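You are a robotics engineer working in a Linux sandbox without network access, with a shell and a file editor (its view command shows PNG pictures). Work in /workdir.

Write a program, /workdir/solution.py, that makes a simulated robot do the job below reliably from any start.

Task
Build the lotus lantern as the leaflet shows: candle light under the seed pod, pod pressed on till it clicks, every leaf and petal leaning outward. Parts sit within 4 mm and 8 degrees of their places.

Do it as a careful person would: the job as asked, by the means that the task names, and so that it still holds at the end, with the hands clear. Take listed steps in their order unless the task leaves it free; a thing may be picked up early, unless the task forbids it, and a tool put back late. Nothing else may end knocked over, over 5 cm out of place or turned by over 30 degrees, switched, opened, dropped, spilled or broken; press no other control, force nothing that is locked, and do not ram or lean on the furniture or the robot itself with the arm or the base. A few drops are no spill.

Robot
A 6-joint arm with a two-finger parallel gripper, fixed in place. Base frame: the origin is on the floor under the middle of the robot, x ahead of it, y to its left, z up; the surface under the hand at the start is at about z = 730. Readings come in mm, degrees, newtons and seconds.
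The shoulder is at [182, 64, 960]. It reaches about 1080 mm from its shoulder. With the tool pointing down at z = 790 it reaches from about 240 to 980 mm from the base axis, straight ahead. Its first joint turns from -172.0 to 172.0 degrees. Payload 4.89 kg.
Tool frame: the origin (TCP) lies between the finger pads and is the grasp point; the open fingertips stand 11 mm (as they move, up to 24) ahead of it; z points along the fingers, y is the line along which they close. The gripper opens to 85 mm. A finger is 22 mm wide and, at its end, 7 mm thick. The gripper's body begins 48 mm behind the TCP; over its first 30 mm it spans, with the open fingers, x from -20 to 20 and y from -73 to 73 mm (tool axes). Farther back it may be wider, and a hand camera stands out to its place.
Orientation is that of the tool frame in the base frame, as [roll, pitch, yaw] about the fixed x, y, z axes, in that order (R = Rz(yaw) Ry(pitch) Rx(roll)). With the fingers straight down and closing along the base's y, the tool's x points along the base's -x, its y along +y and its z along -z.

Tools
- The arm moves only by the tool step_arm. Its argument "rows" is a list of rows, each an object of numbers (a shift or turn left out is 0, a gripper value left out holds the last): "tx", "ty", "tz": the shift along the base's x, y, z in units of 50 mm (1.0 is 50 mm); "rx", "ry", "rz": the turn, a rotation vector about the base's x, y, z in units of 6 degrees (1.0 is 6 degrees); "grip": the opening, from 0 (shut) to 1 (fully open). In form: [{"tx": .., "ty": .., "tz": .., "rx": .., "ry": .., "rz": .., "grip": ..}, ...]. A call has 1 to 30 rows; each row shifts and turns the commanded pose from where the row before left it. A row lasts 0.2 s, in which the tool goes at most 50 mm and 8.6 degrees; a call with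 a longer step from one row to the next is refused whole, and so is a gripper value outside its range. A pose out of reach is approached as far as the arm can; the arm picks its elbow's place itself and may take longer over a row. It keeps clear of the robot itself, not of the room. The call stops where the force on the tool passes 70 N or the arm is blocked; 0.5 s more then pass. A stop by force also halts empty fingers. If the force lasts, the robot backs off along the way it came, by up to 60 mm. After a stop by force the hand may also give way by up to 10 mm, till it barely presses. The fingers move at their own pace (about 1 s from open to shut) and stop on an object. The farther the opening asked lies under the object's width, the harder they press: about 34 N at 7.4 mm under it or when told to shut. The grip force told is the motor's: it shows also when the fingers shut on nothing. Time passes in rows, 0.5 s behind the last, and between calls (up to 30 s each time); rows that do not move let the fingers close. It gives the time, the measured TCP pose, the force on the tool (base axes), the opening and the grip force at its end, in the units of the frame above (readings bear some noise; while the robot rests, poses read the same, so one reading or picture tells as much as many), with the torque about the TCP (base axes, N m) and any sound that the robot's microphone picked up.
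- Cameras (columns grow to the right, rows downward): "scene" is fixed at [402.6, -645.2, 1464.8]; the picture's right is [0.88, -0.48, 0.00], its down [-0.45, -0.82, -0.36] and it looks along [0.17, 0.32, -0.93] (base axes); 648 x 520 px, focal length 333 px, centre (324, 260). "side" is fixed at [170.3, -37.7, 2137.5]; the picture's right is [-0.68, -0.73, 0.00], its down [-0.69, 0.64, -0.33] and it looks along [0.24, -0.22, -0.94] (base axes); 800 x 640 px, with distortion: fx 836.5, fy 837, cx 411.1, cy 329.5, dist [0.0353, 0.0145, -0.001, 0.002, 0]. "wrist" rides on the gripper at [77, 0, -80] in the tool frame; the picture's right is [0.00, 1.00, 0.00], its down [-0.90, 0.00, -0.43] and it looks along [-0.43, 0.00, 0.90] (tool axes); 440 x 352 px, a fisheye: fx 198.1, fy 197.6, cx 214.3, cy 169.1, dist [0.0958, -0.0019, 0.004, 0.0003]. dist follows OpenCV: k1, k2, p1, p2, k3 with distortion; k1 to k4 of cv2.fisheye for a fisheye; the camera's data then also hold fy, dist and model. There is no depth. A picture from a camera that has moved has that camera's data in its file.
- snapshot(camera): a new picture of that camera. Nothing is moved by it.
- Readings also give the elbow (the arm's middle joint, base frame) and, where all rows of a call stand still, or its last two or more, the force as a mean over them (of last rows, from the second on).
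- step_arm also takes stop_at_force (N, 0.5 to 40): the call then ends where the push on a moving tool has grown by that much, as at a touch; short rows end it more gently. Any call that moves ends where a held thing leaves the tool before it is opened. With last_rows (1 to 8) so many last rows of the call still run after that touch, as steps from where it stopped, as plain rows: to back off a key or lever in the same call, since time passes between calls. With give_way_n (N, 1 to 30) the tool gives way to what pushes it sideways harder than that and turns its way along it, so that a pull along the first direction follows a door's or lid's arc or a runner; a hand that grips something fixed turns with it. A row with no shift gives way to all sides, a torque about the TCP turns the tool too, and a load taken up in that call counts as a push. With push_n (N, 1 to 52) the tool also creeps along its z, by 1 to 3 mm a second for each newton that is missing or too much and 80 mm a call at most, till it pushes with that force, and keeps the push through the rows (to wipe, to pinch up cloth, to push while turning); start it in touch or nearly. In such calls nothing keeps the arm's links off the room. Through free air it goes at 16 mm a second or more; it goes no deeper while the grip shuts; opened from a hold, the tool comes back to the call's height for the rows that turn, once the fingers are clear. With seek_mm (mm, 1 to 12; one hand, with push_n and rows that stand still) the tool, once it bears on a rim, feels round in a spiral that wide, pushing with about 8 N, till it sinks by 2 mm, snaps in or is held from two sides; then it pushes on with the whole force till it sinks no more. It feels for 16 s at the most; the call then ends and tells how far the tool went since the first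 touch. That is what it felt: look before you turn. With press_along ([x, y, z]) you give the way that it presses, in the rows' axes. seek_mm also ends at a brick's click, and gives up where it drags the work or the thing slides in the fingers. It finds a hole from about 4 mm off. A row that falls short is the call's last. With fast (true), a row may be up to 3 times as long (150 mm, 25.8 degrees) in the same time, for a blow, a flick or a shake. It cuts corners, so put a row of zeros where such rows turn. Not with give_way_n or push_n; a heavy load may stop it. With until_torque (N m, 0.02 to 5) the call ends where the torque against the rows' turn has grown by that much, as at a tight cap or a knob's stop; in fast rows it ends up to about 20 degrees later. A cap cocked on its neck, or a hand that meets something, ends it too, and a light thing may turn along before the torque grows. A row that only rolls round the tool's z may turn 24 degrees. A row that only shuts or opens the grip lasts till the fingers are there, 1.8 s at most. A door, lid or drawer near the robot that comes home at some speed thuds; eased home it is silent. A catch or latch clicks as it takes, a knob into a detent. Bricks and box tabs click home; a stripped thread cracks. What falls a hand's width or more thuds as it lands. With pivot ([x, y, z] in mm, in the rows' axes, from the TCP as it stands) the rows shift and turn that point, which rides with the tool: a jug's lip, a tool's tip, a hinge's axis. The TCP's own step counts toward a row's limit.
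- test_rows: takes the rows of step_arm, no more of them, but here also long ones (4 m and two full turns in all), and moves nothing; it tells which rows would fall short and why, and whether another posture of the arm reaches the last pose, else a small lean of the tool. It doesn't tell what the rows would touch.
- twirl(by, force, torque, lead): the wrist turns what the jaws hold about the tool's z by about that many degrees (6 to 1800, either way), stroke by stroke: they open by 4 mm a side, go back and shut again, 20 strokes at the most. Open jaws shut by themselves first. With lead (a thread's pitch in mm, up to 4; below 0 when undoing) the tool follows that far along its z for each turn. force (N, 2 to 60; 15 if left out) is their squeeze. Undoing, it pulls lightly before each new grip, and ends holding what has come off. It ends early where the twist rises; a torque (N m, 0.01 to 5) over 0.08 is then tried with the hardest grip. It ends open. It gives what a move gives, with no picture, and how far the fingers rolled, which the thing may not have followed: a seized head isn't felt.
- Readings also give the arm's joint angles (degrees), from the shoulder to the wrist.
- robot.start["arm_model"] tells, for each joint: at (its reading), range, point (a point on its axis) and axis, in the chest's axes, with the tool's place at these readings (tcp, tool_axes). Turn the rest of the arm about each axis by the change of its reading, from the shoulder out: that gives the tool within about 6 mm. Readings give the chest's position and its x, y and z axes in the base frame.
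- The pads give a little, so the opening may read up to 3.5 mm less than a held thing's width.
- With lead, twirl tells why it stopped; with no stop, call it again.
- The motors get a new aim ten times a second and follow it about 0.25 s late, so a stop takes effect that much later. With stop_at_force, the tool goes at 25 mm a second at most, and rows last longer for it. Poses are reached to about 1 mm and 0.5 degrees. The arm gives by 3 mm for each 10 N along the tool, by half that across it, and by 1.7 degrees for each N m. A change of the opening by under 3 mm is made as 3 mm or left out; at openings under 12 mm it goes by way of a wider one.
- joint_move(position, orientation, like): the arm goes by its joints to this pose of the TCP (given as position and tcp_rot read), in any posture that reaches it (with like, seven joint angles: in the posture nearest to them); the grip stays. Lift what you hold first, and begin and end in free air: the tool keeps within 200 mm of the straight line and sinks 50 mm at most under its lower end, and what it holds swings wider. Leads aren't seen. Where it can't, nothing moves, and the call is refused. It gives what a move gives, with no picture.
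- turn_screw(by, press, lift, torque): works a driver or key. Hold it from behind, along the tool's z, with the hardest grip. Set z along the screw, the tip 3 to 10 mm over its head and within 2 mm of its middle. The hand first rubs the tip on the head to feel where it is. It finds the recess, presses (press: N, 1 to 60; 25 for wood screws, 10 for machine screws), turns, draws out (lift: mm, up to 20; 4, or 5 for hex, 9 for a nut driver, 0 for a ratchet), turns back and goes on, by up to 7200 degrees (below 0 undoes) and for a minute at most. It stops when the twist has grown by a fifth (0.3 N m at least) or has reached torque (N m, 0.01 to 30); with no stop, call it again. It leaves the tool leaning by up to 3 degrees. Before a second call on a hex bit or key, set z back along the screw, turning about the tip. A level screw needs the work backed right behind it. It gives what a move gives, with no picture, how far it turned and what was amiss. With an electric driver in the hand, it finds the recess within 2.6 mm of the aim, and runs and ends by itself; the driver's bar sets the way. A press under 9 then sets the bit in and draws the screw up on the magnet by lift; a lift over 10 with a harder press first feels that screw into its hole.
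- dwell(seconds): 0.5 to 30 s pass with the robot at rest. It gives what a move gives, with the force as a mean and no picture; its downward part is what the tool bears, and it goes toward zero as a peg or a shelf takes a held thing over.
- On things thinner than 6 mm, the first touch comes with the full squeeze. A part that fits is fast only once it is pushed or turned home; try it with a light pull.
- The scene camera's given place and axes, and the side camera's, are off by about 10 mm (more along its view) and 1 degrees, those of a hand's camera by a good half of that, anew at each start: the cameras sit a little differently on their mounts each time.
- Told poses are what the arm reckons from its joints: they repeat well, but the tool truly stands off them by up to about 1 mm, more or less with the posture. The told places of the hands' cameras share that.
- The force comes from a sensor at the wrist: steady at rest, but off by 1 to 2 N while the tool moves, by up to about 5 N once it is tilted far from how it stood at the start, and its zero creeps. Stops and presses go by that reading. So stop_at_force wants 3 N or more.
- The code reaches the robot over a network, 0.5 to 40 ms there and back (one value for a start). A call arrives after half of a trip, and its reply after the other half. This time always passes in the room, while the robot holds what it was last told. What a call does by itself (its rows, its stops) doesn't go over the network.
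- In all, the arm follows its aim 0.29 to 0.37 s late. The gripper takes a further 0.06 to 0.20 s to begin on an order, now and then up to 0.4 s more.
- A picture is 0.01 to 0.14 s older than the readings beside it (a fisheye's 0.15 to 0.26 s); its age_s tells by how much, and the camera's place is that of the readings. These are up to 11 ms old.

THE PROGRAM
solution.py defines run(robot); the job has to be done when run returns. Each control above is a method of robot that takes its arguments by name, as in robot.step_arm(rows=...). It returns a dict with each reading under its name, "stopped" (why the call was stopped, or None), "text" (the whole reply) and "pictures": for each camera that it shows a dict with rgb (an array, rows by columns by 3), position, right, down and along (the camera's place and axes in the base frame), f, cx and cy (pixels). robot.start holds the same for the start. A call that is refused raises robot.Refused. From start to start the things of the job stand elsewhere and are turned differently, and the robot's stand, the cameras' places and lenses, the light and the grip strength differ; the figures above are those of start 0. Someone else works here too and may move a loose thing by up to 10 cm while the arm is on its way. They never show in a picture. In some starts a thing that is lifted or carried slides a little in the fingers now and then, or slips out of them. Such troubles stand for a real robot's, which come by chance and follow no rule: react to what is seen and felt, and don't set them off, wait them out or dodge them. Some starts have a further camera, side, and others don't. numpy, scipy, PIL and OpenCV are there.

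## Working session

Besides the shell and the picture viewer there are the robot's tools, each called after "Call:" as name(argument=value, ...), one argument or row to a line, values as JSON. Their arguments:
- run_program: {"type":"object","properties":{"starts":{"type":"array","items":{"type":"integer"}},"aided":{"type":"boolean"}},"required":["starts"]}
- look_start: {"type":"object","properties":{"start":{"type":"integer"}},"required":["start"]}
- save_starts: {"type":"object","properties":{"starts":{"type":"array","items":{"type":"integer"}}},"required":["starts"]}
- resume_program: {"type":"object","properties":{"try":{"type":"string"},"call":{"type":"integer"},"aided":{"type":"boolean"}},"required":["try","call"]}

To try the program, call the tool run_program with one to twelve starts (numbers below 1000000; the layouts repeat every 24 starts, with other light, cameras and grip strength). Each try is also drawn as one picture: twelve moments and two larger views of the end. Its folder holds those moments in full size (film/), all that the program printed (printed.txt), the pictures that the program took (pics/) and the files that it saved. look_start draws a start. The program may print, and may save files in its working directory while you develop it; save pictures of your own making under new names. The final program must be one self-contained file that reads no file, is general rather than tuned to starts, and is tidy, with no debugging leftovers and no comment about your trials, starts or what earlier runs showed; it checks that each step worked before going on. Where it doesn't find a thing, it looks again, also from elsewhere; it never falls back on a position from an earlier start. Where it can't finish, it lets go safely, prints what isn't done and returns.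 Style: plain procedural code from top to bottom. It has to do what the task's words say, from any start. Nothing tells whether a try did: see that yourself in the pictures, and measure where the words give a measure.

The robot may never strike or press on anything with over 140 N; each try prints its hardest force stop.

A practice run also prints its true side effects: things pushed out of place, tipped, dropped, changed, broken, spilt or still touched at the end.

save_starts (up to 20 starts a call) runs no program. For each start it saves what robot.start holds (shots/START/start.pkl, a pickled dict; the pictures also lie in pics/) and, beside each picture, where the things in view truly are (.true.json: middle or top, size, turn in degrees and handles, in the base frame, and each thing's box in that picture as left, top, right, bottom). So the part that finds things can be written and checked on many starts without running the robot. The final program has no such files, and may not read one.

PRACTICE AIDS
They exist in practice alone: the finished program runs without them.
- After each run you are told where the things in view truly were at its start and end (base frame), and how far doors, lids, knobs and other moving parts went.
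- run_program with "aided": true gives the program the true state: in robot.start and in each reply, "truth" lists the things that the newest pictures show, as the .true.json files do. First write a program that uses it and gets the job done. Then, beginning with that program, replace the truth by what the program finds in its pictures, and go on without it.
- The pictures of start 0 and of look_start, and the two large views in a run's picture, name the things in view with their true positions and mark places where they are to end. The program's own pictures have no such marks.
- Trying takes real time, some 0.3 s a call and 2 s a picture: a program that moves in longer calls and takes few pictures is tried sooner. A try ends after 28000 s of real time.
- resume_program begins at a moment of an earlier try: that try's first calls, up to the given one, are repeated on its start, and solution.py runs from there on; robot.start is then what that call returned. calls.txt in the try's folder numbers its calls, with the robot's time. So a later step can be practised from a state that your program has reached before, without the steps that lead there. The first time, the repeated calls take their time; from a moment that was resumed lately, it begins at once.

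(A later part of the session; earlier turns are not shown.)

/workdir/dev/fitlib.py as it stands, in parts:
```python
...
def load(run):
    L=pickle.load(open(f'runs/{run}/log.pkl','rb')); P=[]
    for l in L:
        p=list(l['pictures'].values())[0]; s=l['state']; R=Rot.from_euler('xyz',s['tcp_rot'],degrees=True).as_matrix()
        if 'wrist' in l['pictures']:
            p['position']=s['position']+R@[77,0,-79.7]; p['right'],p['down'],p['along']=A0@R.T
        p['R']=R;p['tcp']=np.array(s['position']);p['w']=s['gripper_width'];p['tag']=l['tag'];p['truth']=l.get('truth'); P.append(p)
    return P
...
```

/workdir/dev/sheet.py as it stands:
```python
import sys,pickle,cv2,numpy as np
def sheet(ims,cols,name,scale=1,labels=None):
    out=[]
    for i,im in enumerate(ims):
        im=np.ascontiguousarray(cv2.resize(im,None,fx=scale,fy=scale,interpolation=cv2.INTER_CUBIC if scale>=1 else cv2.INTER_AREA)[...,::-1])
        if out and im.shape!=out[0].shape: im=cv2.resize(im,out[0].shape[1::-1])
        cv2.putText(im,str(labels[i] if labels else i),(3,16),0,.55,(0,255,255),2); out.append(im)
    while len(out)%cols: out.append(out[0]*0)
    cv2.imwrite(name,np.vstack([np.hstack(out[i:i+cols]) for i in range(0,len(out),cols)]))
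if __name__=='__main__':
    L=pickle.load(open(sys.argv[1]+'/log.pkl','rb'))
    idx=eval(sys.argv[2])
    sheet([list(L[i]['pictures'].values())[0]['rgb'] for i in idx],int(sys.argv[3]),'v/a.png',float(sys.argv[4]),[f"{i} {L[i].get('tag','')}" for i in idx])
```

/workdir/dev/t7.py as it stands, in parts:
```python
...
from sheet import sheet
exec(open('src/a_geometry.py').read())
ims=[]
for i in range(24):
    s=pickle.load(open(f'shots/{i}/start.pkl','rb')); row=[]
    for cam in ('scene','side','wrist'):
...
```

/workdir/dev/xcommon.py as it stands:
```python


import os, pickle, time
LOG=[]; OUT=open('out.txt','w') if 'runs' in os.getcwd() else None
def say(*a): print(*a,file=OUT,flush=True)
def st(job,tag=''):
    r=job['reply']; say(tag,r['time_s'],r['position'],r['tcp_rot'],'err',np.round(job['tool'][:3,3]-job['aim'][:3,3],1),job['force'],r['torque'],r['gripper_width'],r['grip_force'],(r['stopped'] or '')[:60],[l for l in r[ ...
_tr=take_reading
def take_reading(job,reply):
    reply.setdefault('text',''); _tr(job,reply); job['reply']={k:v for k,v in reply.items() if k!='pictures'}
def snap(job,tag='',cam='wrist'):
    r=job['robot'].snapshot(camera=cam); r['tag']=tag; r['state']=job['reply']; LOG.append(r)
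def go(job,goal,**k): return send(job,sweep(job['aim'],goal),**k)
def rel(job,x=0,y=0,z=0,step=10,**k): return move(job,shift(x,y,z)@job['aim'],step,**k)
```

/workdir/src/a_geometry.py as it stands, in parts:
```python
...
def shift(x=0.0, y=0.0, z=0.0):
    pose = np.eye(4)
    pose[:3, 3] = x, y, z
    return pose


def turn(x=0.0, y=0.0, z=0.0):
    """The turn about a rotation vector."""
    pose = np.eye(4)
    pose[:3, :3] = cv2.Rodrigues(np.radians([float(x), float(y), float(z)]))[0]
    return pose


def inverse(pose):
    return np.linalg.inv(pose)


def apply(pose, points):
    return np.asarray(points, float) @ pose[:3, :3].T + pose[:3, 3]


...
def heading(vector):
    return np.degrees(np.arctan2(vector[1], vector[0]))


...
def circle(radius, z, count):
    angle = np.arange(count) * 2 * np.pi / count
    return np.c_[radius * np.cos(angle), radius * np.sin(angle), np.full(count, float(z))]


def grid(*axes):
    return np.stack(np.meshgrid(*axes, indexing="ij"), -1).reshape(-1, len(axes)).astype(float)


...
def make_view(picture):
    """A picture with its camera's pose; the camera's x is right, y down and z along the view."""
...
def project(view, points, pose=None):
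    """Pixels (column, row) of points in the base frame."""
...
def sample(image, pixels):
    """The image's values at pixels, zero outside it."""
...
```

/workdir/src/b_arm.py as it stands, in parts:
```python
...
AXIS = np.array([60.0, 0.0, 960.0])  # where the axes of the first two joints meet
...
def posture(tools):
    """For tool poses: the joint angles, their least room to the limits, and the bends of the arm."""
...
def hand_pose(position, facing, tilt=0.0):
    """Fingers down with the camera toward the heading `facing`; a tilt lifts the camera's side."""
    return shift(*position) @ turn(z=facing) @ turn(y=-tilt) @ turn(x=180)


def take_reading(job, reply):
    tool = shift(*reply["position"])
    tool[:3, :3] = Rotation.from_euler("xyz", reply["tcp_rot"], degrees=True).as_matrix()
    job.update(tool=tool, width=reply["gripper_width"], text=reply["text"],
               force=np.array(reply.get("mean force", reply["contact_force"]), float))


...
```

```bash
cd /workdir && for s in 120 144; do cut -c1-200 runs/006_start$s/out.txt | grep -v "z4\|z2.5\|^   *\[" | sed 's/\[[^]]*\] err//' ; echo; done; python3 dev/sheet.py runs/006_start120 "[0,1,2,3,5,7,8,9,10,11,13,15,16,17,18,19]" 4 1
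```

```text
green [ 448.43461891 -685.17768749  743.4199049 ] 8 (array([-70.24613532,  54.29319008,  68.13706988, 122.43025996,
        90.        ,   8.95386468]), np.float64(50.70680992365544))
at 7.8 [448.0, -683.7, 756.6]  [-0.4  1.5  0.9] [-0.35 -0.25  0.25] [0.04, -0.07, 0.0] 68.4 0.1  []
soft 9.1 [448.0, -683.7, 756.8]  [-0.4  1.5  1.1] [-0.37 -0.21  0.45] [0.06, -0.05, 0.0] 56.3 11.1  []
shut 10.4 [448.0, -683.7, 756.8]  [-0.4  1.5  1.1] [-0.44 -0.21  0.51] [0.05, -0.05, 0.01] 56.3 28.6  []
lift 13.2 [447.8, -683.7, 866.4]  [-0.6  1.5  0.7] [-0.27  0.25 -0.18] [0.0, -0.03, -0.02] 56.3 28.8  []
turned 18.8 [420.0, -544.4, 793.3]  [-0.6  0.6 -0.1] [-0.55  0.89 -0.33] [-0.2, -0.08, -0.15] 56.3 28.3  []
  z1 23.0 [420.2, -544.2, 783.6]  [-0.4  0.8  1.2] [1.33 0.93 4.13] [-0.16, -0.11, -0.09] 56.3 28.5  []
  z-0.5 24.3 [420.0, -544.3, 782.5]  [-0.6  0.7  1.6] [1.87 0.38 5.21] [-0.19, -0.06, -0.11] 56.3 29.0  []
  z-2 25.6 [420.9, -543.9, 781.4]  [0.3 1.1 2. ] [3.22 1.05 6.11] [-0.17, -0.06, -0.13] 56.3 28.5  []
  z-3.5 26.9 [420.6, -543.8, 780.2]  [-0.   1.2  2.3] [3.09 0.96 6.07] [-0.17, -0.05, -0.11] 56.3 28.7  []
  z-5 28.2 [420.1, -544.0, 777.3]  [-0.5  1.   0.9] [1.66 0.96 3.9 ] [-0.18, -0.03, -0.12] 56.3 28.4  []
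pink [403.87165935 -36.10834065 737.66865644] 6.16865644093582 (array([-28.79650275,  14.97367392, 148.9007384 , 163.87441233,
        90.        , 106.20349725]), np.float64(1.0992615956482723))
at 43.9 [402.6, -34.4, 751.9]  [-1.3  1.7  0.1] [ 0.05 -0.29 -0.16] [0.05, -0.02, 0.0] 68.4 0.0  []
soft 45.9 [402.6, -34.4, 752.1]  [-1.3  1.7  0.3] [-0.16 -0.29 -0.02] [0.07, -0.04, 0.0] 54.8 8.0  []
shut 47.0 [402.6, -34.4, 752.2]  [-1.3  1.7  0.4] [-0.14 -0.31  0.  ] [0.06, -0.01, 0.0] 54.8 28.7  []
lift 49.7 [403.2, -34.5, 861.6]  [-0.7  1.6 -0.2] [-0.59 -0.08 -0.29] [0.05, 0.01, -0.01] 54.8 28.4  []
turned 55.3 [413.3, -543.0, 802.2]  [-1.9  2.  -0.6] [-0.49  1.31 -0.24] [-0.19, -0.05, -0.21] 54.8 28.3  []
  z1 59.6 [413.7, -543.3, 791.5]  [-1.5  1.7 -0.3] [-0.11  1.45  2.12] [-0.16, -0.06, -0.18] 54.8 28.8  []
  z-0.5 60.8 [414.0, -543.4, 791.2]  [-1.2  1.6  0.9] [0.93 1.71 5.24] [-0.15, -0.06, -0.2] 54.8 27.9  []
  z-2 62.2 [414.6, -543.1, 790.3]  [-0.6  1.9  1.5] [2.   1.73 7.31] [-0.14, -0.14, -0.19] 54.8 27.8  []
  z-3.5 63.5 [414.4, -543.5, 789.8]  [-0.8  1.5  2.5] [ 3.65  1.52 10.15] [-0.13, -0.14, -0.16] 54.8 28.5  []
white [ 391.81546835 -431.8708726   735.15599313] 3.6559931333657687 (array([-66.70758299,  30.50522621, 116.74942305, 147.25464926,
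        90.        ,  79.29241701]), np.float64(33.25057694784452))
at 77.8 [391.2, -430.7, 753.1]  [-0.6  1.2 -1.2] [ 0.01 -0.47  0.21] [0.04, -0.01, 0.01] 53.6 0.0  []
soft 79.2 [391.2, -430.7, 753.2]  [-0.6  1.2 -1.1] [-0.02 -0.43  0.32] [0.06, 0.0, 0.01] 40.9 7.8  []
shut 80.2 [391.2, -430.7, 753.2]  [-0.6  1.2 -1.1] [-0.05 -0.41  0.37] [0.07, -0.01, 0.01] 40.9 28.3  []
lift 83.0 [391.1, -430.4, 863.5]  [-0.7  1.5 -0.8] [-0.39  0.28 -0.26] [0.04, -0.03, -0.02] 40.9 28.7  []
turned 87.8 [401.3, -543.8, 803.8]  [-0.8  1.2 -0.6] [ 0.42 -0.72  0.58] [0.11, -0.22, -0.14] 40.9 28.0  []
  z1 92.1 [401.5, -543.2, 792.4]  [-0.6  1.8 -1. ] [ 0.34 -0.74  0.86] [0.1, -0.22, -0.15] 40.9 27.9  []
  z-0.5 93.4 [401.4, -543.3, 791.7]  [-0.7  1.7 -0.2] [ 0.39 -0.55  1.62] [0.1, -0.23, -0.12] 40.9 28.0  []
  z-2 94.7 [401.5, -543.4, 791.6]  [-0.6  1.6  1.2] [-0.03 -0.27  7.04] [0.15, -0.16, -0.12] 40.9 28.1  []
  z-3.5 96.0 [401.4, -543.5, 791.4]  [-0.7  1.5  2.5] [-0.73 -0.02 10.09] [0.18, -0.12, -0.11] 40.9 27.9  []

green [ 448.43461891 -685.17768749  743.4199049 ] 8 (array([-71.33379446,  72.0196293 ,  29.0592742 ,  76.28575005,
        86.68418103,   7.1371895 ]), np.float64(17.0592742035689))
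at 6.6 [448.9, -690.4, 753.9]  [-0.5 -0.1 -0.7] [-0.79 -0.92  0.5 ] [0.03, -0.13, -0.04] 68.4 0.1  []
soft 7.9 [448.9, -690.4, 753.9]  [-0.5 -0.1 -0.7] [-0.77 -0.8   0.71] [0.05, -0.14, -0.05] 56.4 9.0  []
shut 9.2 [448.9, -690.4, 754.0]  [-0.5 -0.1 -0.6] [-0.8  -0.87  0.91] [0.03, -0.15, -0.05] 56.4 32.4  []
lift 11.9 [448.9, -690.4, 864.1]  [-0.5 -0.1 -0.5] [-1.07 -0.14  0.7 ] [0.06, -0.16, -0.07] 56.4 33.3  []
turned 15.9 [399.9, -528.2, 788.6]  [-0.1 -0.8 -0.4] [-3.11 -1.73  0.32] [-0.06, -0.25, -0.42] 56.4 33.3  []
  z1 20.1 [399.8, -528.0, 777.6]  [-0.2 -0.6 -0.4] [-3.22 -1.7   0.66] [-0.1, -0.23, -0.4] 56.4 32.6  []
  z-0.5 21.4 [399.8, -527.8, 777.2]  [-0.2 -0.4  0.7] [-3.16 -0.53  5.5 ] [-0.1, -0.21, -0.42] 56.4 32.3  []
  z-2 22.6 [400.0, -527.2, 776.2]  [0.  0.2 1.2] [-3.01  0.88  7.49] [-0.08, -0.18, -0.38] 56.4 33.3  []
  z-3.5 23.9 [400.1, -527.1, 775.4]  [0.1 0.3 1.9] [-3.45  1.35  8.14] [-0.04, -0.16, -0.38] 56.4 32.5  []
  z-5 25.2 [400.4, -527.2, 773.8]  [0.4 0.2 1.8] [-3.86  3.1   9.  ] [0.0, -0.18, -0.44] 56.4 33.2  []
pink [403.87165935 -36.10834065 737.66865644] 1.6769750668893513 (array([-50.78218878,  15.91317272, 158.2221266 , 171.4455724 ,
        65.13586144,  83.62475433]), np.float64(-8.222126601140133))
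at 39.2 [398.6, -42.5, 753.6]  [ 0.3 -0.8 -0.9] [-0.67 -0.82  0.75] [0.07, -0.06, 0.03] 68.4 0.1  []
soft 40.5 [398.6, -42.5, 753.7]  [ 0.3 -0.8 -0.8] [-0.71 -0.79  0.85] [0.06, -0.08, 0.02] 54.8 10.1  []
shut 41.5 [398.6, -42.5, 753.8]  [ 0.3 -0.8 -0.7] [-0.8  -0.85  1.11] [0.05, -0.08, 0.02] 54.8 32.4  []
lift 44.3 [397.4, -42.2, 863.8]  [-0.9 -0.5 -0.7] [-1.66  0.06  0.27] [0.0, -0.24, -0.07] 54.8 32.8  []
turned 53.8 [401.4, -553.9, 878.9]  [0. 0. 0.] [ 1.4  2.5 -0.9] [-0.05, 0.08, -0.23] 54.8 32.7 stopped in row 4: the arm was blocked (forearm on something  []
  z1 62.1 [402.3, -553.0, 885.1]  [0. 0. 0.] [ 1.4  2.3 -0.8] [-0.03, 0.08, -0.23] 54.8 32.5 stopped in row 8: the arm was blocked (forearm on something  []
  z-0.5 64.9 [402.6, -552.6, 886.8]  [0. 0. 0.] [ 1.6  2.6 -0.2] [0.06, 0.08, -0.26] 54.8 32.8 stopped in row 8: the arm was blocked (forearm on something  []
  z-2 67.7 [402.6, -552.1, 888.3]  [0. 0. 0.] [ 1.6  3.  -0.5] [0.02, 0.07, -0.26] 54.8 33.2 stopped in row 8: the arm was blocked (forearm on something  []
  z-3.5 70.5 [403.4, -551.8, 889.1]  [0. 0. 0.] [ 1.9  2.8 -0.1] [0.07, 0.07, -0.31] 54.8 32.6 stopped in row 8: the arm was blocked (forearm on something  []
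  z-5 73.4 [403.1, -552.1, 889.5]  [0. 0. 0.] [ 1.6  3.2 -0.2] [0.04, 0.07, -0.25] 54.8 32.8 stopped in row 8: the arm was blocked (forearm on something  []
white [ 391.81546835 -431.8708726   735.15599313] -1.0954421444707032 (array([-54.74291138,  34.41360823, 113.82140171, 147.64888736,
       114.99356982,  91.38699543]), np.float64(36.178598291181785))
at 91.6 [398.4, -427.0, 758.0]  [-1.8 -0.8  1.2] [0.83 0.47 1.03] [-0.01, 0.05, 0.0] 53.5 0.0  []
soft 92.9 [398.5, -427.0, 758.0]  [-1.7 -0.8  1.2] [0.7  0.52 1.35] [-0.03, 0.04, 0.01] 40.4 7.3  []
shut 94.2 [398.5, -426.9, 758.1]  [-1.7 -0.7  1.3] [0.64 0.56 1.42] [-0.02, 0.05, 0.0] 40.4 31.6  []
lift 96.9 [398.5, -426.9, 867.8]  [-1.7 -0.7  1. ] [0.43 0.86 0.52] [-0.01, 0.03, 0.0] 40.4 32.2  []
turned 101.0 [399.5, -525.6, 898.5]  [0. 0. 0.] [ 1.9  2.5 -0.1] [0.11, 0.05, -0.28] 40.4 31.8 stopped in row 2: the arm was blocked (forearm on something  []
  z1 104.3 [400.4, -524.9, 902.4]  [0. 0. 0.] [ 2.2  2.6 -0.8] [0.01, 0.05, -0.33] 40.4 32.2 stopped in row 3: the arm was blocked (forearm on something  []
  z-0.5 105.4 [401.1, -525.5, 903.6]  [0. 0. 0.] [ 1.9  2.6 -0.3] [0.07, 0.05, -0.28] 40.4 31.4 stopped in row 3: the arm was blocked (forearm on something  []
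  z-2 106.5 [400.9, -524.8, 905.4]  [0. 0. 0.] [ 1.9  3.1 -0.4] [0.07, 0.05, -0.29] 40.4 31.8 stopped in row 3: the arm was blocked (forearm on something  []
  z-3.5 107.6 [401.1, -524.7, 906.6]  [0. 0. 0.] [ 2.2  2.6 -0.4] [0.08, 0.05, -0.34] 40.4 31.6 stopped in row 3: the arm was blocked (forearm on something  []
  z-5 108.7 [401.4, -524.4, 907.9]  [0. 0. 0.] [ 1.8  2.6 -0.5] [0.06, 0.03, -0.27] 40.4 31.4 stopped in row 3: the arm was blocked (forearm on something  []
```

View /workdir/v/a.png

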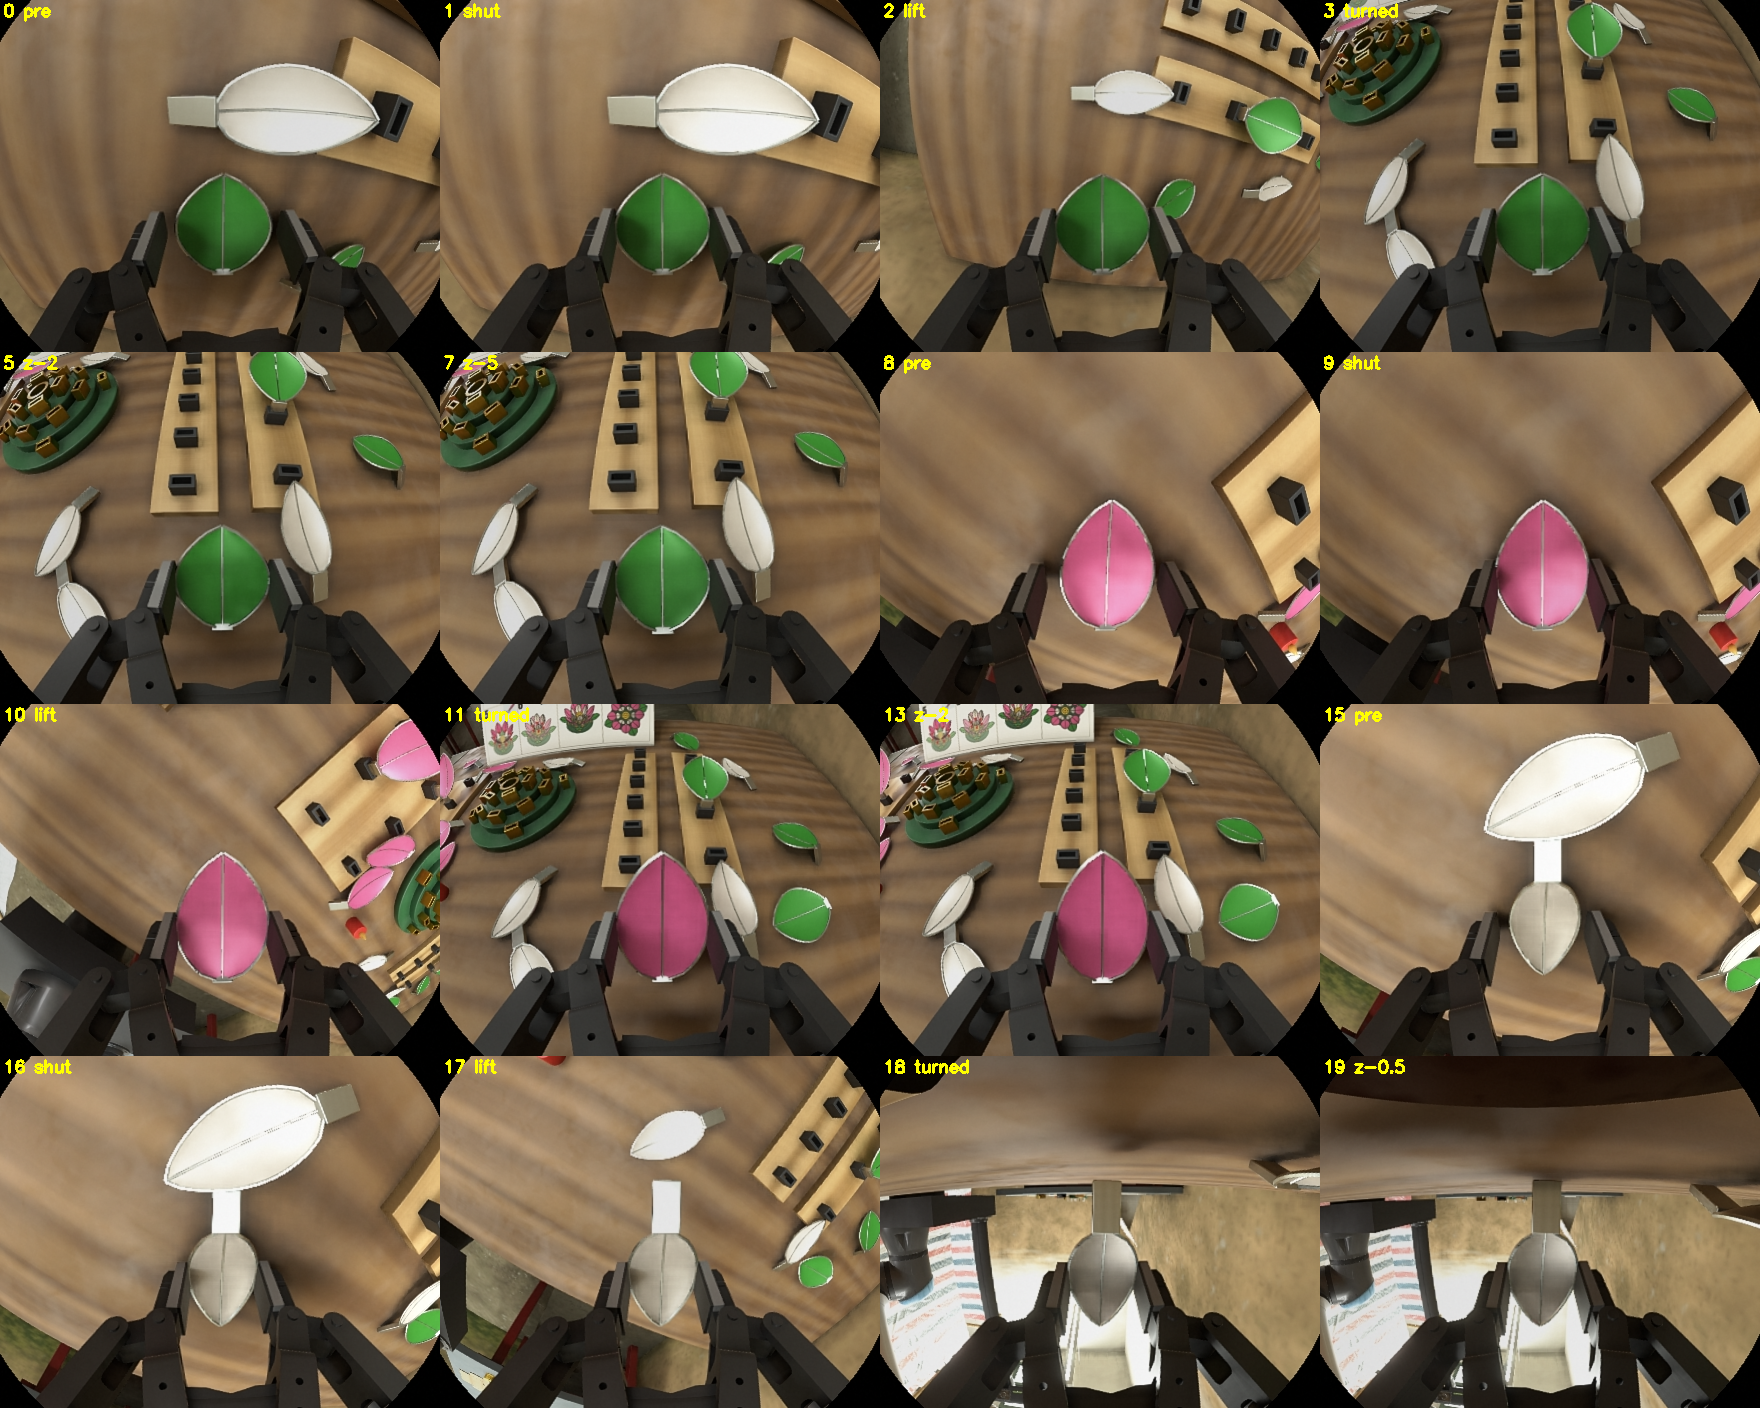

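```bash
cd /workdir && cut -c1-420 runs/006_start168/out.txt | sed 's/\(err \[[^]]*\]\).*/\1/' ; for s in 192 216; do cut -c1-250 runs/006_start$s/out.txt | sed 's/\[[^]]*\] err//' ; echo; done; python3 - <<'E'
import pickle
for l in pickle.load(open('runs/006_start144/log.pkl','rb'))[7:14]: print(l['tag'],l['state']['joint angles'],l['state']['elbow'])
E
```

```text
{'stopped': None, 'text': 'would fall short: row 2, 3 (row 2: joint 3 at its end (1 is at the shoulder); short by 338.0 mm and 0.0 degrees; no clear posture reaches the last pose from here)', 'would fall short': 'row 2, 3 (row 2: joint 3 at its end (1 is at the shoulder); short by 338.0 mm and 0.0 degrees; no clear posture reaches the last pose from here)', 'truth': [{'name': 'green leaf', 'centre': [451.0, -695.0, 7
A 1.9 [499.5, -329.9, 949.9] [-179.9, 0.2, 149.9] err [-0.5  0.1 -0.1]
[-50.99611414  11.68067645 106.41238114 118.31557068  90.02208815
 -20.8959825 ] [-51.0, 11.7, 0.0, 106.4, 118.3, 90.0, -20.9]
from (5, 0, 0) 3.5 [500.2, -329.4, 949.7] [-180.0, 0.2, 149.9] err [ 0.2  0.6 -0.3]
from (-5, 0, 0) 5.0 [500.4, -329.6, 949.9] [-179.9, 0.1, 149.9] err [ 0.4  0.4 -0.1]
from (0, 5, 0) 6.6 [500.2, -329.4, 949.9] [-180.0, 0.1, 149.9] err [ 0.2  0.6 -0.1]
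from (0, 0, 5) 8.2 [500.2, -329.5, 950.2] [-179.9, 0.1, 149.9] err [0.2 0.5 0.2]
from (0, 0, 5) 9.8 [500.3, -329.4, 950.0] [-179.9, 0.1, 149.9] err [0.3 0.6 0. ]
from (0, 0, 30) 11.3 [500.3, -329.7, 949.9] [-179.9, 0.1, 149.9] err [ 0.3  0.3 -0.1]
from (0, 0, 1.2) 12.9 [500.3, -329.4, 950.0] [-179.9, 0.2, 149.9] err [0.3 0.6 0. ]
from (5, 0, 0) 14.9 [500.4, -329.5, 949.5] [-179.9, 0.2, 149.9] err [ 0.4  0.5 -0.5]
from (-5, 0, 0) 16.9 [499.8, -330.1, 949.9] [-179.9, 0.2, 149.9] err [-0.2 -0.1 -0.1]
from (0, 5, 0) 18.9 [499.9, -329.7, 949.9] [-179.9, 0.2, 149.9] err [-0.1  0.3 -0.1]
from (0, 0, 5) 20.8 [499.9, -329.7, 950.0] [-179.9, 0.2, 149.9] err [-0.1  0.3  0. ]
from (0, 0, 5) 22.8 [499.7, -329.5, 949.9] [-179.9, 0.2, 149.9] err [-0.3  0.5 -0.1]
from (0, 0, 30) 24.8 [499.8, -329.7, 949.5] [-179.9, 0.2, 149.9] err [-0.2  0.3 -0.5]
from (0, 0, 1.2) 26.8 [500.2, -329.6, 949.4] [-179.9, 0.2, 149.9] err [ 0.2  0.4 -0.6]
z 27.6 [500.2, -330.0, 947.4] [-179.9, 0.1, 149.9] err [ 0.2  0.  -0.6]
z 28.4 [500.0, -329.8, 945.4] [-179.9, 0.1, 149.9] err [ 0.   0.2 -0.6]
z 29.2 [500.0, -329.7, 943.5] [-179.9, 0.1, 149.9] err [ 0.   0.3 -0.5]
z 29.9 [499.9, -329.9, 941.3] [-179.9, 0.2, 149.9] err [-0.1  0.1 -0.7]
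z 30.7 [499.9, -329.9, 940.3] [-179.9, 0.1, 149.9] err [-0.1  0.1  0.3]
z 31.5 [500.0, -329.9, 937.8] [-179.9, 0.1, 149.9] err [ 0.   0.1 -0.2]
z 32.3 [499.9, -329.8, 935.8] [-179.9, 0.1, 149.9] err [-0.1  0.2 -0.2]
z 33.1 [499.8, -329.8, 933.8] [-179.9, 0.1, 149.9] err [-0.2  0.2 -0.2]
y 33.9 [499.6, -329.0, 933.5] [-179.9, 0.2, 149.9] err [-0.4 -0.1 -0.5]
y 34.7 [500.3, -327.5, 933.7] [-179.9, 0.2, 149.9] err [ 0.3  0.3 -0.3]
y 35.5 [499.9, -326.4, 933.5] [-179.9, 0.2, 149.9] err [-0.1  0.3 -0.5]
y 36.3 [500.6, -324.9, 933.7] [-179.9, 0.2, 149.9] err [ 0.6  0.7 -0.3]
y 37.0 [500.2, -324.3, 933.7] [-179.9, 0.2, 149.9] err [ 0.2  0.2 -0.3]
y 37.8 [499.8, -323.5, 933.8] [-179.9, 0.2, 149.9] err [-0.2 -0.1 -0.2]
y 38.6 [500.3, -322.0, 933.9] [-179.9, 0.2, 149.9] err [ 0.3  0.3 -0.1]
y 39.4 [500.1, -321.2, 933.9] [-179.9, 0.2, 149.9] err [ 0.1 -0.  -0.1]
dwell 40.9 [500.1, -321.2, 933.8] [-179.9, 0.2, 149.9] err [ 0.1 -0.  -0.2]
dwell 42.4 [500.1, -321.2, 933.8] [-179.9, 0.2, 149.9] err [ 0.1 -0.  -0.2]
dwell 43.9 [500.1, -321.2, 933.8] [-179.9, 0.2, 149.9] err [ 0.1 -0.  -0.2]
dwell 45.4 [500.1, -321.2, 933.8] [-179.9, 0.2, 149.9] err [ 0.1 -0.  -0.2]
guard 46.8 [500.0, -321.2, 929.4] [-179.9, 0.1, 149.9] err [ 0.  -0.  -0.6]
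guard 48.2 [500.1, -321.1, 925.8] [-179.9, 0.1, 149.9] err [ 0.1  0.1 -0.2]
guard 49.6 [499.9, -321.0, 921.8] [-179.9, 0.2, 149.9] err [-0.1  0.2 -0.2]
guard 51.0 [500.2, -321.1, 917.8] [-179.9, 0.2, 149.9] err [ 0.2  0.1 -0.2]
give 52.4 [500.2, -321.0, 913.5] [-179.9, 0.1, 149.9] err [ 0.2  0.2 -0.5]
give 53.8 [500.1, -321.1, 909.9] [-179.9, 0.1, 149.9] err [ 0.1  0.1 -0.1]
give 55.2 [500.4, -321.2, 905.7] [-179.9, 0.2, 149.9] err [ 0.4 -0.  -0.3]
give 56.6 [500.1, -320.7, 901.5] [-179.9, 0.1, 149.9] err [ 0.1  0.5 -0.5]
time_s: 56.6
position: [500.1, -320.7, 901.5]
tcp_rot: [-179.9, 0.1, 149.9]
contact_force: [0.6, -0.4, -0.6]
torque: [0.06, 0.08, 0.0]
gripper_width: 85.2
grip_force: 0.1
joint angles: [-50.3, 14.8, 0.0, 110.7, 125.7, 90.0, -20.2]
elbow: [135.0, -79.0, 1370.9]
joints allow a turn about the tool's z of: [190.0, -150.0]
chest position: [0.1, -0.1, 959.8]
chest axes: [[1.0, 0.0, 0.0], [0.0, 1.0, 0.0], [0.0, 0.0, 1.0]]
False
time_s: 60.3
position: [500.4, -779.4, 949.6]
tcp_rot: [-179.7, 0.1, 180.0]
contact_force: [-0.4, -0.2, -0.5]
torque: [0.02, -0.05, 0.0]
gripper_width: 85.2
grip_force: 0.1
joint angles: [-69.2, 73.1, 0.0, 1.1, 74.4, 90.0, -69.2]
elbow: [210.9, -377.1, 1084.0]
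out of reach, approached as far as the arm can: row 3 (row 3: joint 3 at its end (1 is at the shoulder); short by 7.0 mm and 0.0 degrees)
joints allow a turn about the tool's z of: [240.0, -100.0]
chest position: [0.1, -0.2, 959.8]
chest axes: [[1.0, -0.0001, 0.0], [0.0001, 1.0, 0.0001], [0.0, -0.0001, 1.0]]
far 60.3 [500.4, -779.4, 949.6] [-179.7, 0.1, 180.0] err [0. 0. 0.]
back 62.1 [499.7, -578.3, 948.4] [-179.8, 0.0, 180.0] err [ -0.7 201.1  -1.2]
shut 8.4 [714.6, 34.8, 786.6]  [-0.8  0.   0.6] [ 0.4  -0.06  0.33] [0.0, 0.01, 0.0] 44.4 41.5  []
down 16.6 [629.7, -330.6, 828.4]  [-0.2 -0.6  0.4] [1.5 0.3 0.7] [0.01, -0.02, 0.0] 44.4 41.8  []
press 17.9 [629.7, -330.6, 826.2]  [-0.2 -0.6 -0.3] [0.9  0.34 0.22] [-0.06, 0.03, 0.0] 44.4 41.1  []
press 19.1 [629.3, -330.5, 826.1]  [-0.6 -0.5  1.1] [ 2.63 -0.01  1.78] [-0.07, -0.1, 0.01] 44.4 41.5  []
press 20.4 [629.6, -330.6, 826.0]  [-0.3 -0.6  2.5] [0.78 0.64 4.68] [-0.03, -0.02, 0.02] 44.4 41.9  []
press 21.6 [629.8, -330.8, 825.8]  [-0.1 -0.8  3.8] [-0.18  1.17  8.72] [0.02, 0.04, 0.02] 44.4 41.2  []
press 22.9 [629.6, -330.9, 825.8]  [-0.3 -0.9  5.3] [ 1.23  0.96 11.05] [-0.02, -0.03, 0.02] 44.4 41.2  []
press 24.2 [629.9, -330.2, 824.7]  [ 0.  -0.2  5.7] [ 2.44  1.83 12.6 ] [-0.06, 0.06, 0.01] 44.4 41.3  ['heard: snap']
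press 25.4 [629.9, -330.2, 824.6]  [ 0.  -0.2  7.1] [ 1.29  2.   15.49] [-0.08, 0.08, 0.02] 44.4 42.0  []
press 26.7 [629.9, -330.2, 824.6]  [ 0.  -0.2  8.6] [ 0.8   2.37 17.72] [-0.04, 0.09, 0.02] 44.4 42.1  []
press 27.9 [629.9, -330.2, 824.6]  [ 0.  -0.2 10.1] [-2.000e-02  3.170e+00  2.207e+01] [-0.04, 0.08, 0.03] 44.4 42.3  []
press 29.2 [629.9, -330.2, 824.6]  [ 0.  -0.2 11.6] [-0.46  3.53 24.27] [-0.05, 0.11, 0.03] 44.4 42.3  []
press 30.4 [629.9, -330.2, 824.6]  [ 0.  -0.2 13.1] [-1.32  4.31 28.59] [-0.05, 0.1, 0.02] 44.4 42.6  []
press 31.7 [630.0, -330.2, 824.6]  [ 0.1 -0.2 14.6] [-1.85  4.64 30.8 ] [-0.01, 0.12, 0.03] 44.4 41.9  []
pull 33.0 [630.0, -330.3, 824.6]  [ 0.1 -0.3 12.6] [-1.43  4.31 28.58] [-0.06, 0.07, 0.02] 44.4 42.3  []
pull 34.2 [630.0, -330.3, 824.6]  [ 0.1 -0.3 10.6] [-0.54  3.58 24.27] [-0.01, 0.11, 0.03] 44.4 41.8  []
pull 35.5 [629.9, -330.3, 824.6]  [ 0.  -0.3  8.6] [ 0.28  2.76 19.97] [-0.06, 0.05, 0.03] 44.4 42.2  []
pull 36.7 [629.9, -330.3, 824.6]  [ 0.  -0.3  6.6] [ 1.15  1.9  15.52] [-0.02, 0.0, 0.03] 44.4 41.6  []
pull 38.0 [629.9, -330.3, 824.6]  [ 0.  -0.3  4.6] [ 1.99  1.14 11.26] [-0.04, -0.03, 0.03] 44.4 42.2  []
pull 39.2 [629.9, -330.3, 824.6]  [ 0.  -0.3  2.6] [3.02 0.39 6.82] [0.0, -0.03, 0.03] 44.4 41.6  []
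pull 40.5 [629.9, -330.2, 824.6]  [ 0.  -0.2  0.6] [ 3.84 -0.42  2.51] [-0.03, -0.01, 0.04] 44.4 41.2  []
pull 41.8 [629.8, -330.3, 824.6]  [-0.1 -0.3 -1.4] [ 4.77 -1.23 -1.96] [-0.07, -0.01, 0.04] 44.4 41.2  []
pull 43.0 [629.4, -330.4, 824.8]  [-0.5 -0.4 -3.2] [ 3.95 -1.29 -6.04] [-0.07, -0.05, 0.0] 44.4 42.8  []

candle 12.4 [629.8, -329.2, 804.3]  [0. 0. 0.] [0.2 0.1 0.7] [0.01, 0.04, 0.01] 22.4 26.4 stopped in row 10: the force on the tool changed by as much  []
shut 23.0 [714.7, 33.7, 795.4]  [-0.7 -1.1 -0.6] [-0.09 -0.49  0.42] [0.09, 0.01, 0.01] 44.8 25.3  []
down 30.2 [629.0, -330.9, 845.8]  [0. 0. 0.] [-0.1 -0.1  0.2] [0.0, -0.01, 0.02] 44.8 25.6 stopped in row 7: the force on the tool changed by as much a []
press 36.4 [630.8, -329.3, 855.4]  [0.9 0.7 0.9] [ 1.   -0.61  2.92] [-0.06, -0.03, 0.01] 0.0 21.3  []
press 37.6 [630.4, -330.1, 854.9]  [ 0.5 -0.1  1.9] [ 1.58 -0.73  5.43] [-0.08, -0.05, 0.02] 0.0 20.5  []
press 38.8 [631.3, -330.0, 854.1]  [1.4 0.  2.6] [ 1.99 -1.1   6.8 ] [-0.09, -0.08, 0.01] 0.0 20.9  []
press 40.0 [631.4, -330.3, 853.6]  [ 1.5 -0.3  3.6] [ 2.79 -1.8   7.65] [-0.12, -0.13, 0.0] 0.0 20.9  []
press 41.2 [632.0, -330.9, 853.0]  [ 2.1 -0.9  4.5] [ 3.21 -2.1   9.5 ] [-0.13, -0.2, 0.0] 0.0 20.7  []
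press 42.4 [632.4, -331.2, 852.5]  [ 2.5 -1.2  5.5] [ 4.8  -2.37 11.32] [-0.17, -0.23, 0.01] 0.0 21.0  []
press 43.6 [633.1, -331.1, 851.8]  [ 3.2 -1.1  6.3] [ 5.99 -2.22 13.55] [-0.19, -0.28, 0.02] 0.0 21.0  []
press 44.8 [633.2, -331.5, 851.5]  [ 3.3 -1.5  7.5] [ 7.27 -2.43 15.19] [-0.22, -0.33, 0.02] 0.0 20.7  []
press 46.0 [634.4, -331.4, 850.6]  [ 4.5 -1.4  8.1] [ 8.49 -2.49 16.97] [-0.26, -0.36, 0.02] 0.0 20.6  []
press 47.2 [634.9, -331.8, 850.0]  [ 5.  -1.8  9. ] [ 9.14 -2.93 18.37] [-0.27, -0.42, 0.02] 0.0 21.2  []
press 48.4 [634.9, -332.0, 849.5]  [ 5. -2. 10.] [11.12 -3.32 20.3 ] [-0.25, -0.5, 0.05] 0.0 21.3  []
press 49.6 [635.3, -332.1, 848.9]  [ 5.4 -2.1 10.9] [11.78 -2.82 22.2 ] [-0.24, -0.45, 0.01] 0.0 16.3  []
press 50.8 [635.7, -332.2, 848.7]  [ 5.8 -2.2 12.2] [11.69 -2.37 24.76] [-0.15, -0.38, 0.0] 0.0 15.7  []
press 52.0 [636.6, -332.1, 848.5]  [ 6.7 -2.1 13.5] [11.46 -2.02 27.  ] [-0.06, -0.38, -0.02] 0.0 16.1  ['heard: snap']
press 53.2 [636.4, -332.1, 848.4]  [ 6.5 -2.1 14.9] [14.16 -2.53 29.  ] [-0.03, -0.39, -0.03] 0.0 16.6  []
press 54.4 [636.6, -332.2, 848.3]  [ 6.7 -2.2 16.3] [14.14 -2.68 32.48] [0.04, -0.35, -0.15] 0.0 15.8  []
pull 61.5 [629.8, -329.7, 836.5]  [-0.1  0.3 -1. ] [ 0.19 -0.36 -1.94] [0.04, -0.02, 0.01] 44.8 25.9  []
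pull 62.7 [629.8, -329.7, 836.5]  [-0.1  0.3 -2.5] [ 0.   -0.2  -5.33] [-0.02, -0.02, 0.01] 44.8 25.7  []

z-5 [-75.0, 72.9, 0.0, 36.3, 41.7, 76.1, 6.1] [172.0, -390.9, 1085.0]
pre [-51.1, 16.4, 0.0, 158.2, 171.7, 64.9, 83.1] [140.9, -89.0, 1368.0]
shut [-51.1, 16.3, 0.0, 158.2, 171.7, 64.9, 83.1] [140.1, -88.9, 1368.0]
lift [-50.9, -16.1, 0.0, 151.8, 132.9, 65.2, 83.4] [-9.2, 96.0, 1367.9]
turned [-59.2, 56.4, 0.0, 112.4, 250.3, 120.8, -175.1] [247.1, -301.0, 1195.0]
z-0.5 [-59.1, 56.4, 0.0, 112.1, 252.2, 120.6, -175.0] [247.9, -300.1, 1195.0]
z-2 [-59.1, 56.5, 0.0, 112.0, 252.7, 120.6, -175.2] [247.9, -301.2, 1194.0]
```

```bash
cd /workdir
cat > dev/t8.py <<'E'
import sys,pickle,json,glob; sys.path.insert(0,'dev')
from sheet import sheet
exec(open('src/a_geometry.py').read())
pts=[];acc=[];B=[]
for i in range(24):
    s=pickle.load(open(f'shots/{i}/start.pkl','rb'))
    v=make_view(s['pictures']['wrist']); ax=np.arange(-1100,1100,4.); G=grid(ax,ax,[755]).reshape(len(ax),len(ax),3)
    im=sample(v['rgb'],project(v,G)).astype(np.float32)
    L=np.log(im+8); gr=L[...,1]-L[...,0]; gb=L[...,1]-L[...,2]; seen=(im.sum(2)>60)&(np.linalg.norm(G[...,:2]-s['position'][:2],axis=2)<500)
    m=((gr>np.median(gr[seen])+.3)&(gb>np.median(gb[seen])-.3)&(im.sum(2)>30)).astype(np.float32)
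    k=np.hypot(*np.mgrid[-30:31,-30:31])*4; K=(k<84)/(k<84).sum()-((k>98)&(k<120))/((k>98)&(k<120)).sum()
    sc=cv2.filter2D(m,-1,K); c=G[np.unravel_index(sc.argmax(),sc.shape)]
    F=shift(c[0],c[1],0)@turn(z=90*(i in(1,11,22))); B.append(c[:2])
    ax=np.arange(-750,750,1.5); acc.append(sample(s['pictures']['side']['rgb'],project(make_view(s['pictures']['side']),apply(F,grid(ax,ax,[730])).reshape(1000,1000,3))))
    acc.append(sample(s['pictures']['scene']['rgb'],project(make_view(s['pictures']['scene']),apply(F,grid(ax,ax,[730])).reshape(1000,1000,3))))
    seenp=set()
    for f in glob.glob(f'shots/{i}/pics/*.true.json'):
        t=json.load(open(f))
        for x in (t if isinstance(t,list) else t['things']): seenp.add((x['name'],)+tuple(x['centre']))
    pts+=[(p[0],apply(inverse(F),p[1:])) for p in seenp]
print(np.array(B).astype(int).tolist())
im=np.ascontiguousarray(np.median(acc,0).astype(np.uint8)[...,::-1])
for n,p in pts: cv2.circle(im,(int((p[1]+750)/1.5),int((p[0]+750)/1.5)),3,{'g':(0,255,0),'p':(255,0,255),'w':(255,255,0)}[n[0]],-1)
for a in range(-700,701,100): cv2.putText(im,str(a),(int((a+750)/1.5)-10,12),0,.4,(0,255,255)); cv2.putText(im,str(a),(0,int((a+750)/1.5)),0,.4,(0,255,255))
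cv2.imwrite('v/a.png',im)
E
python3 dev/t8.py
```

```text
[[612, -332], [384, 560], [708, -412], [624, -372], [628, -304], [700, -284], [664, -288], [672, -328], [600, -392], [644, -340], [644, -316], [248, 572], [656, -324], [656, -276], [668, -272], [608, -284], [696, -264], [608, -272], [664, -328], [724, -324], [644, -376], [588, -448], [376, 556], [684, -328]]
```

View /workdir/v/a.png

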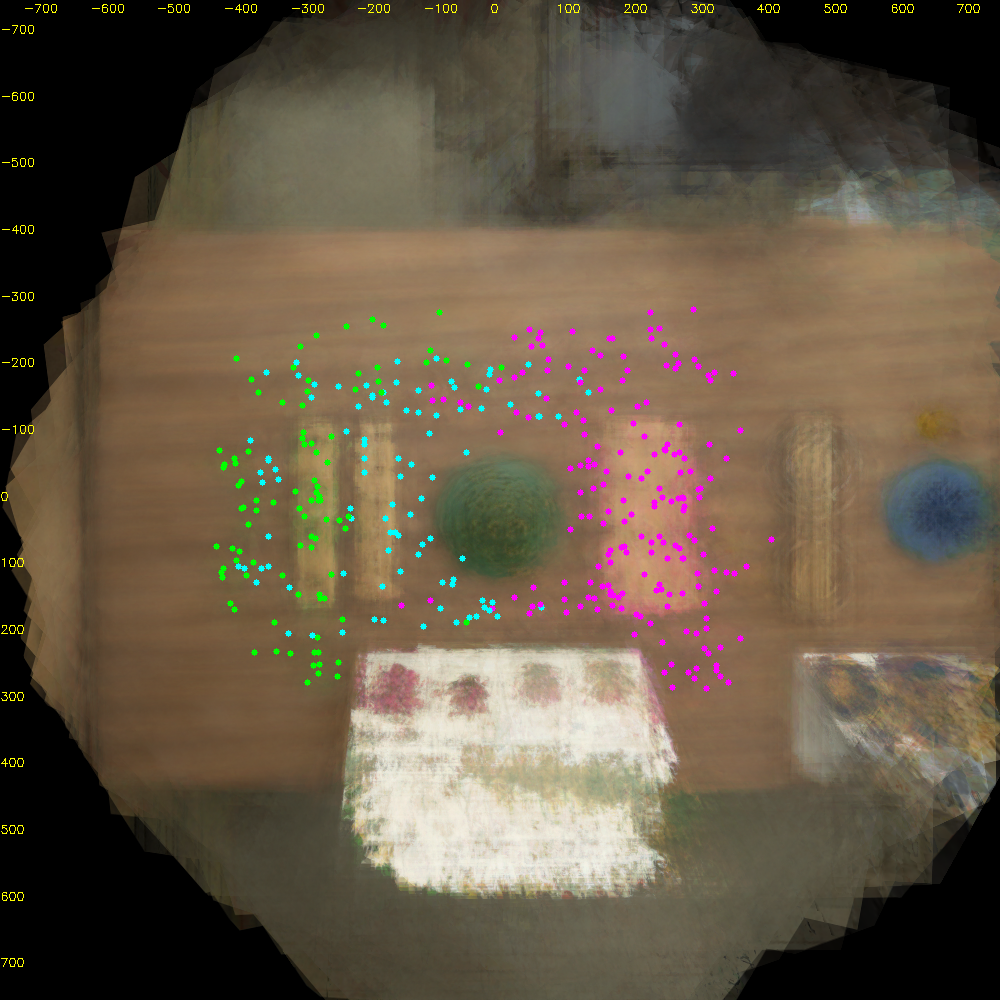

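```bash
cd /workdir && cat > dev/e5.py <<'E'
BASES=[[612, -332], [384, 560], [708, -412], [624, -372], [628, -304], [700, -284], [664, -288], [672, -328], [600, -392], [644, -340], [644, -316], [248, 572], [656, -324], [656, -276], [668, -272], [608, -284], [696, -264], [608, -272], [664, -328], [724, -324], [644, -376], [588, -448], [376, 556], [684, -328]]
def coarse(v,c):
    ax=np.arange(-200,201,4.); G=grid(ax+c[0],ax+c[1],[745]).reshape(len(ax),len(ax),3)
    im=sample(v['rgb'],project(v,G)).astype(np.float32)
    L=np.log(im+8); gr=L[...,1]-L[...,0]; gb=L[...,1]-L[...,2]; seen=(im.sum(2)>60)
    m=((gr>np.median(gr[seen])+.3)&(gb>np.median(gb[seen])-.3)&(im.sum(2)>30)).astype(np.float32)
    k=np.hypot(*np.mgrid[-30:31,-30:31])*4; K=(k<88)/(k<88).sum()-((k>92)&(k<115))/((k>92)&(k<115)).sum()
    sc=cv2.filter2D(m,-1,K,borderType=0); return G[np.unravel_index(sc.argmax(),sc.shape)]
def vpose(job,point,dist,facing,off=12,lean=(0,0)):
    best=None
    for lx in (0,-10,10,-20,20,-30,30,40,-40):
        for ly in (0,-10,10,-20,20,-30,30,40,-40):
            T=shift(*point)@turn(lx+lean[0],ly+lean[1])@hand_pose((0,0,0),facing)@shift(-77+dist*np.sin(np.radians(off)),0,80-dist*np.cos(np.radians(off)))
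            if posture(T)[1]>4 and (best is None or np.hypot(lx,ly)<best[0]): best=(np.hypot(lx,ly),T)
    return best and best[1]
def run(robot):
    job={'robot':robot}; take_reading(job,robot.start); job['aim']=job['tool']; n=int(os.getcwd().split('start')[-1])%24
    pickle.dump(robot.start,open('start.pkl','wb'))
    c=np.array(BASES[n]+[730.]); yaw=90*(n in (1,11,22))
    def view(tag,*a,**k):
        T=vpose(job,*a,**k)
        if T is None: say('no view',tag); return
        ok=go(job,T,rest=2); st(job,tag); snap(job,tag)
    h=heading(c-AXIS)
    view('high',c,435,h+180); c=coarse(make_view(LOG[-1]['pictures']['wrist']),c); c[2]=730
    F=shift(*c)@turn(z=yaw)
    for s in (-1,1): view('high',c+apply(turn(z=h),[0,s*150,0]),435,h+180)
    for f,l in ((-120,(0,0)),(-40,(22,0)),(0,(0,-25)),(40,(-22,0)),(120,(0,0))):
        view('base',c+[0,0,45],200,h+165+f,off=15,lean=apply(turn(z=yaw),l+(0,))[:2])
    for x,ys in ((-200,(-330,-110,110,330)),(-30,(360,180,-180,-360)),(130,(-330,-110,110,330))):
        for y in ys: view('survey',apply(F,[x,y,0]),300,yaw+180)
    go(job,hand_pose(apply(F,[-250,0,300]),yaw+180),rest=1); snap(job,'scene','scene')
    pickle.dump(LOG,open('log.pkl','wb'))
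E
cat src/a_geometry.py src/b_arm.py dev/xcommon.py dev/e5.py > solution.py
```

```text
(no output)
```

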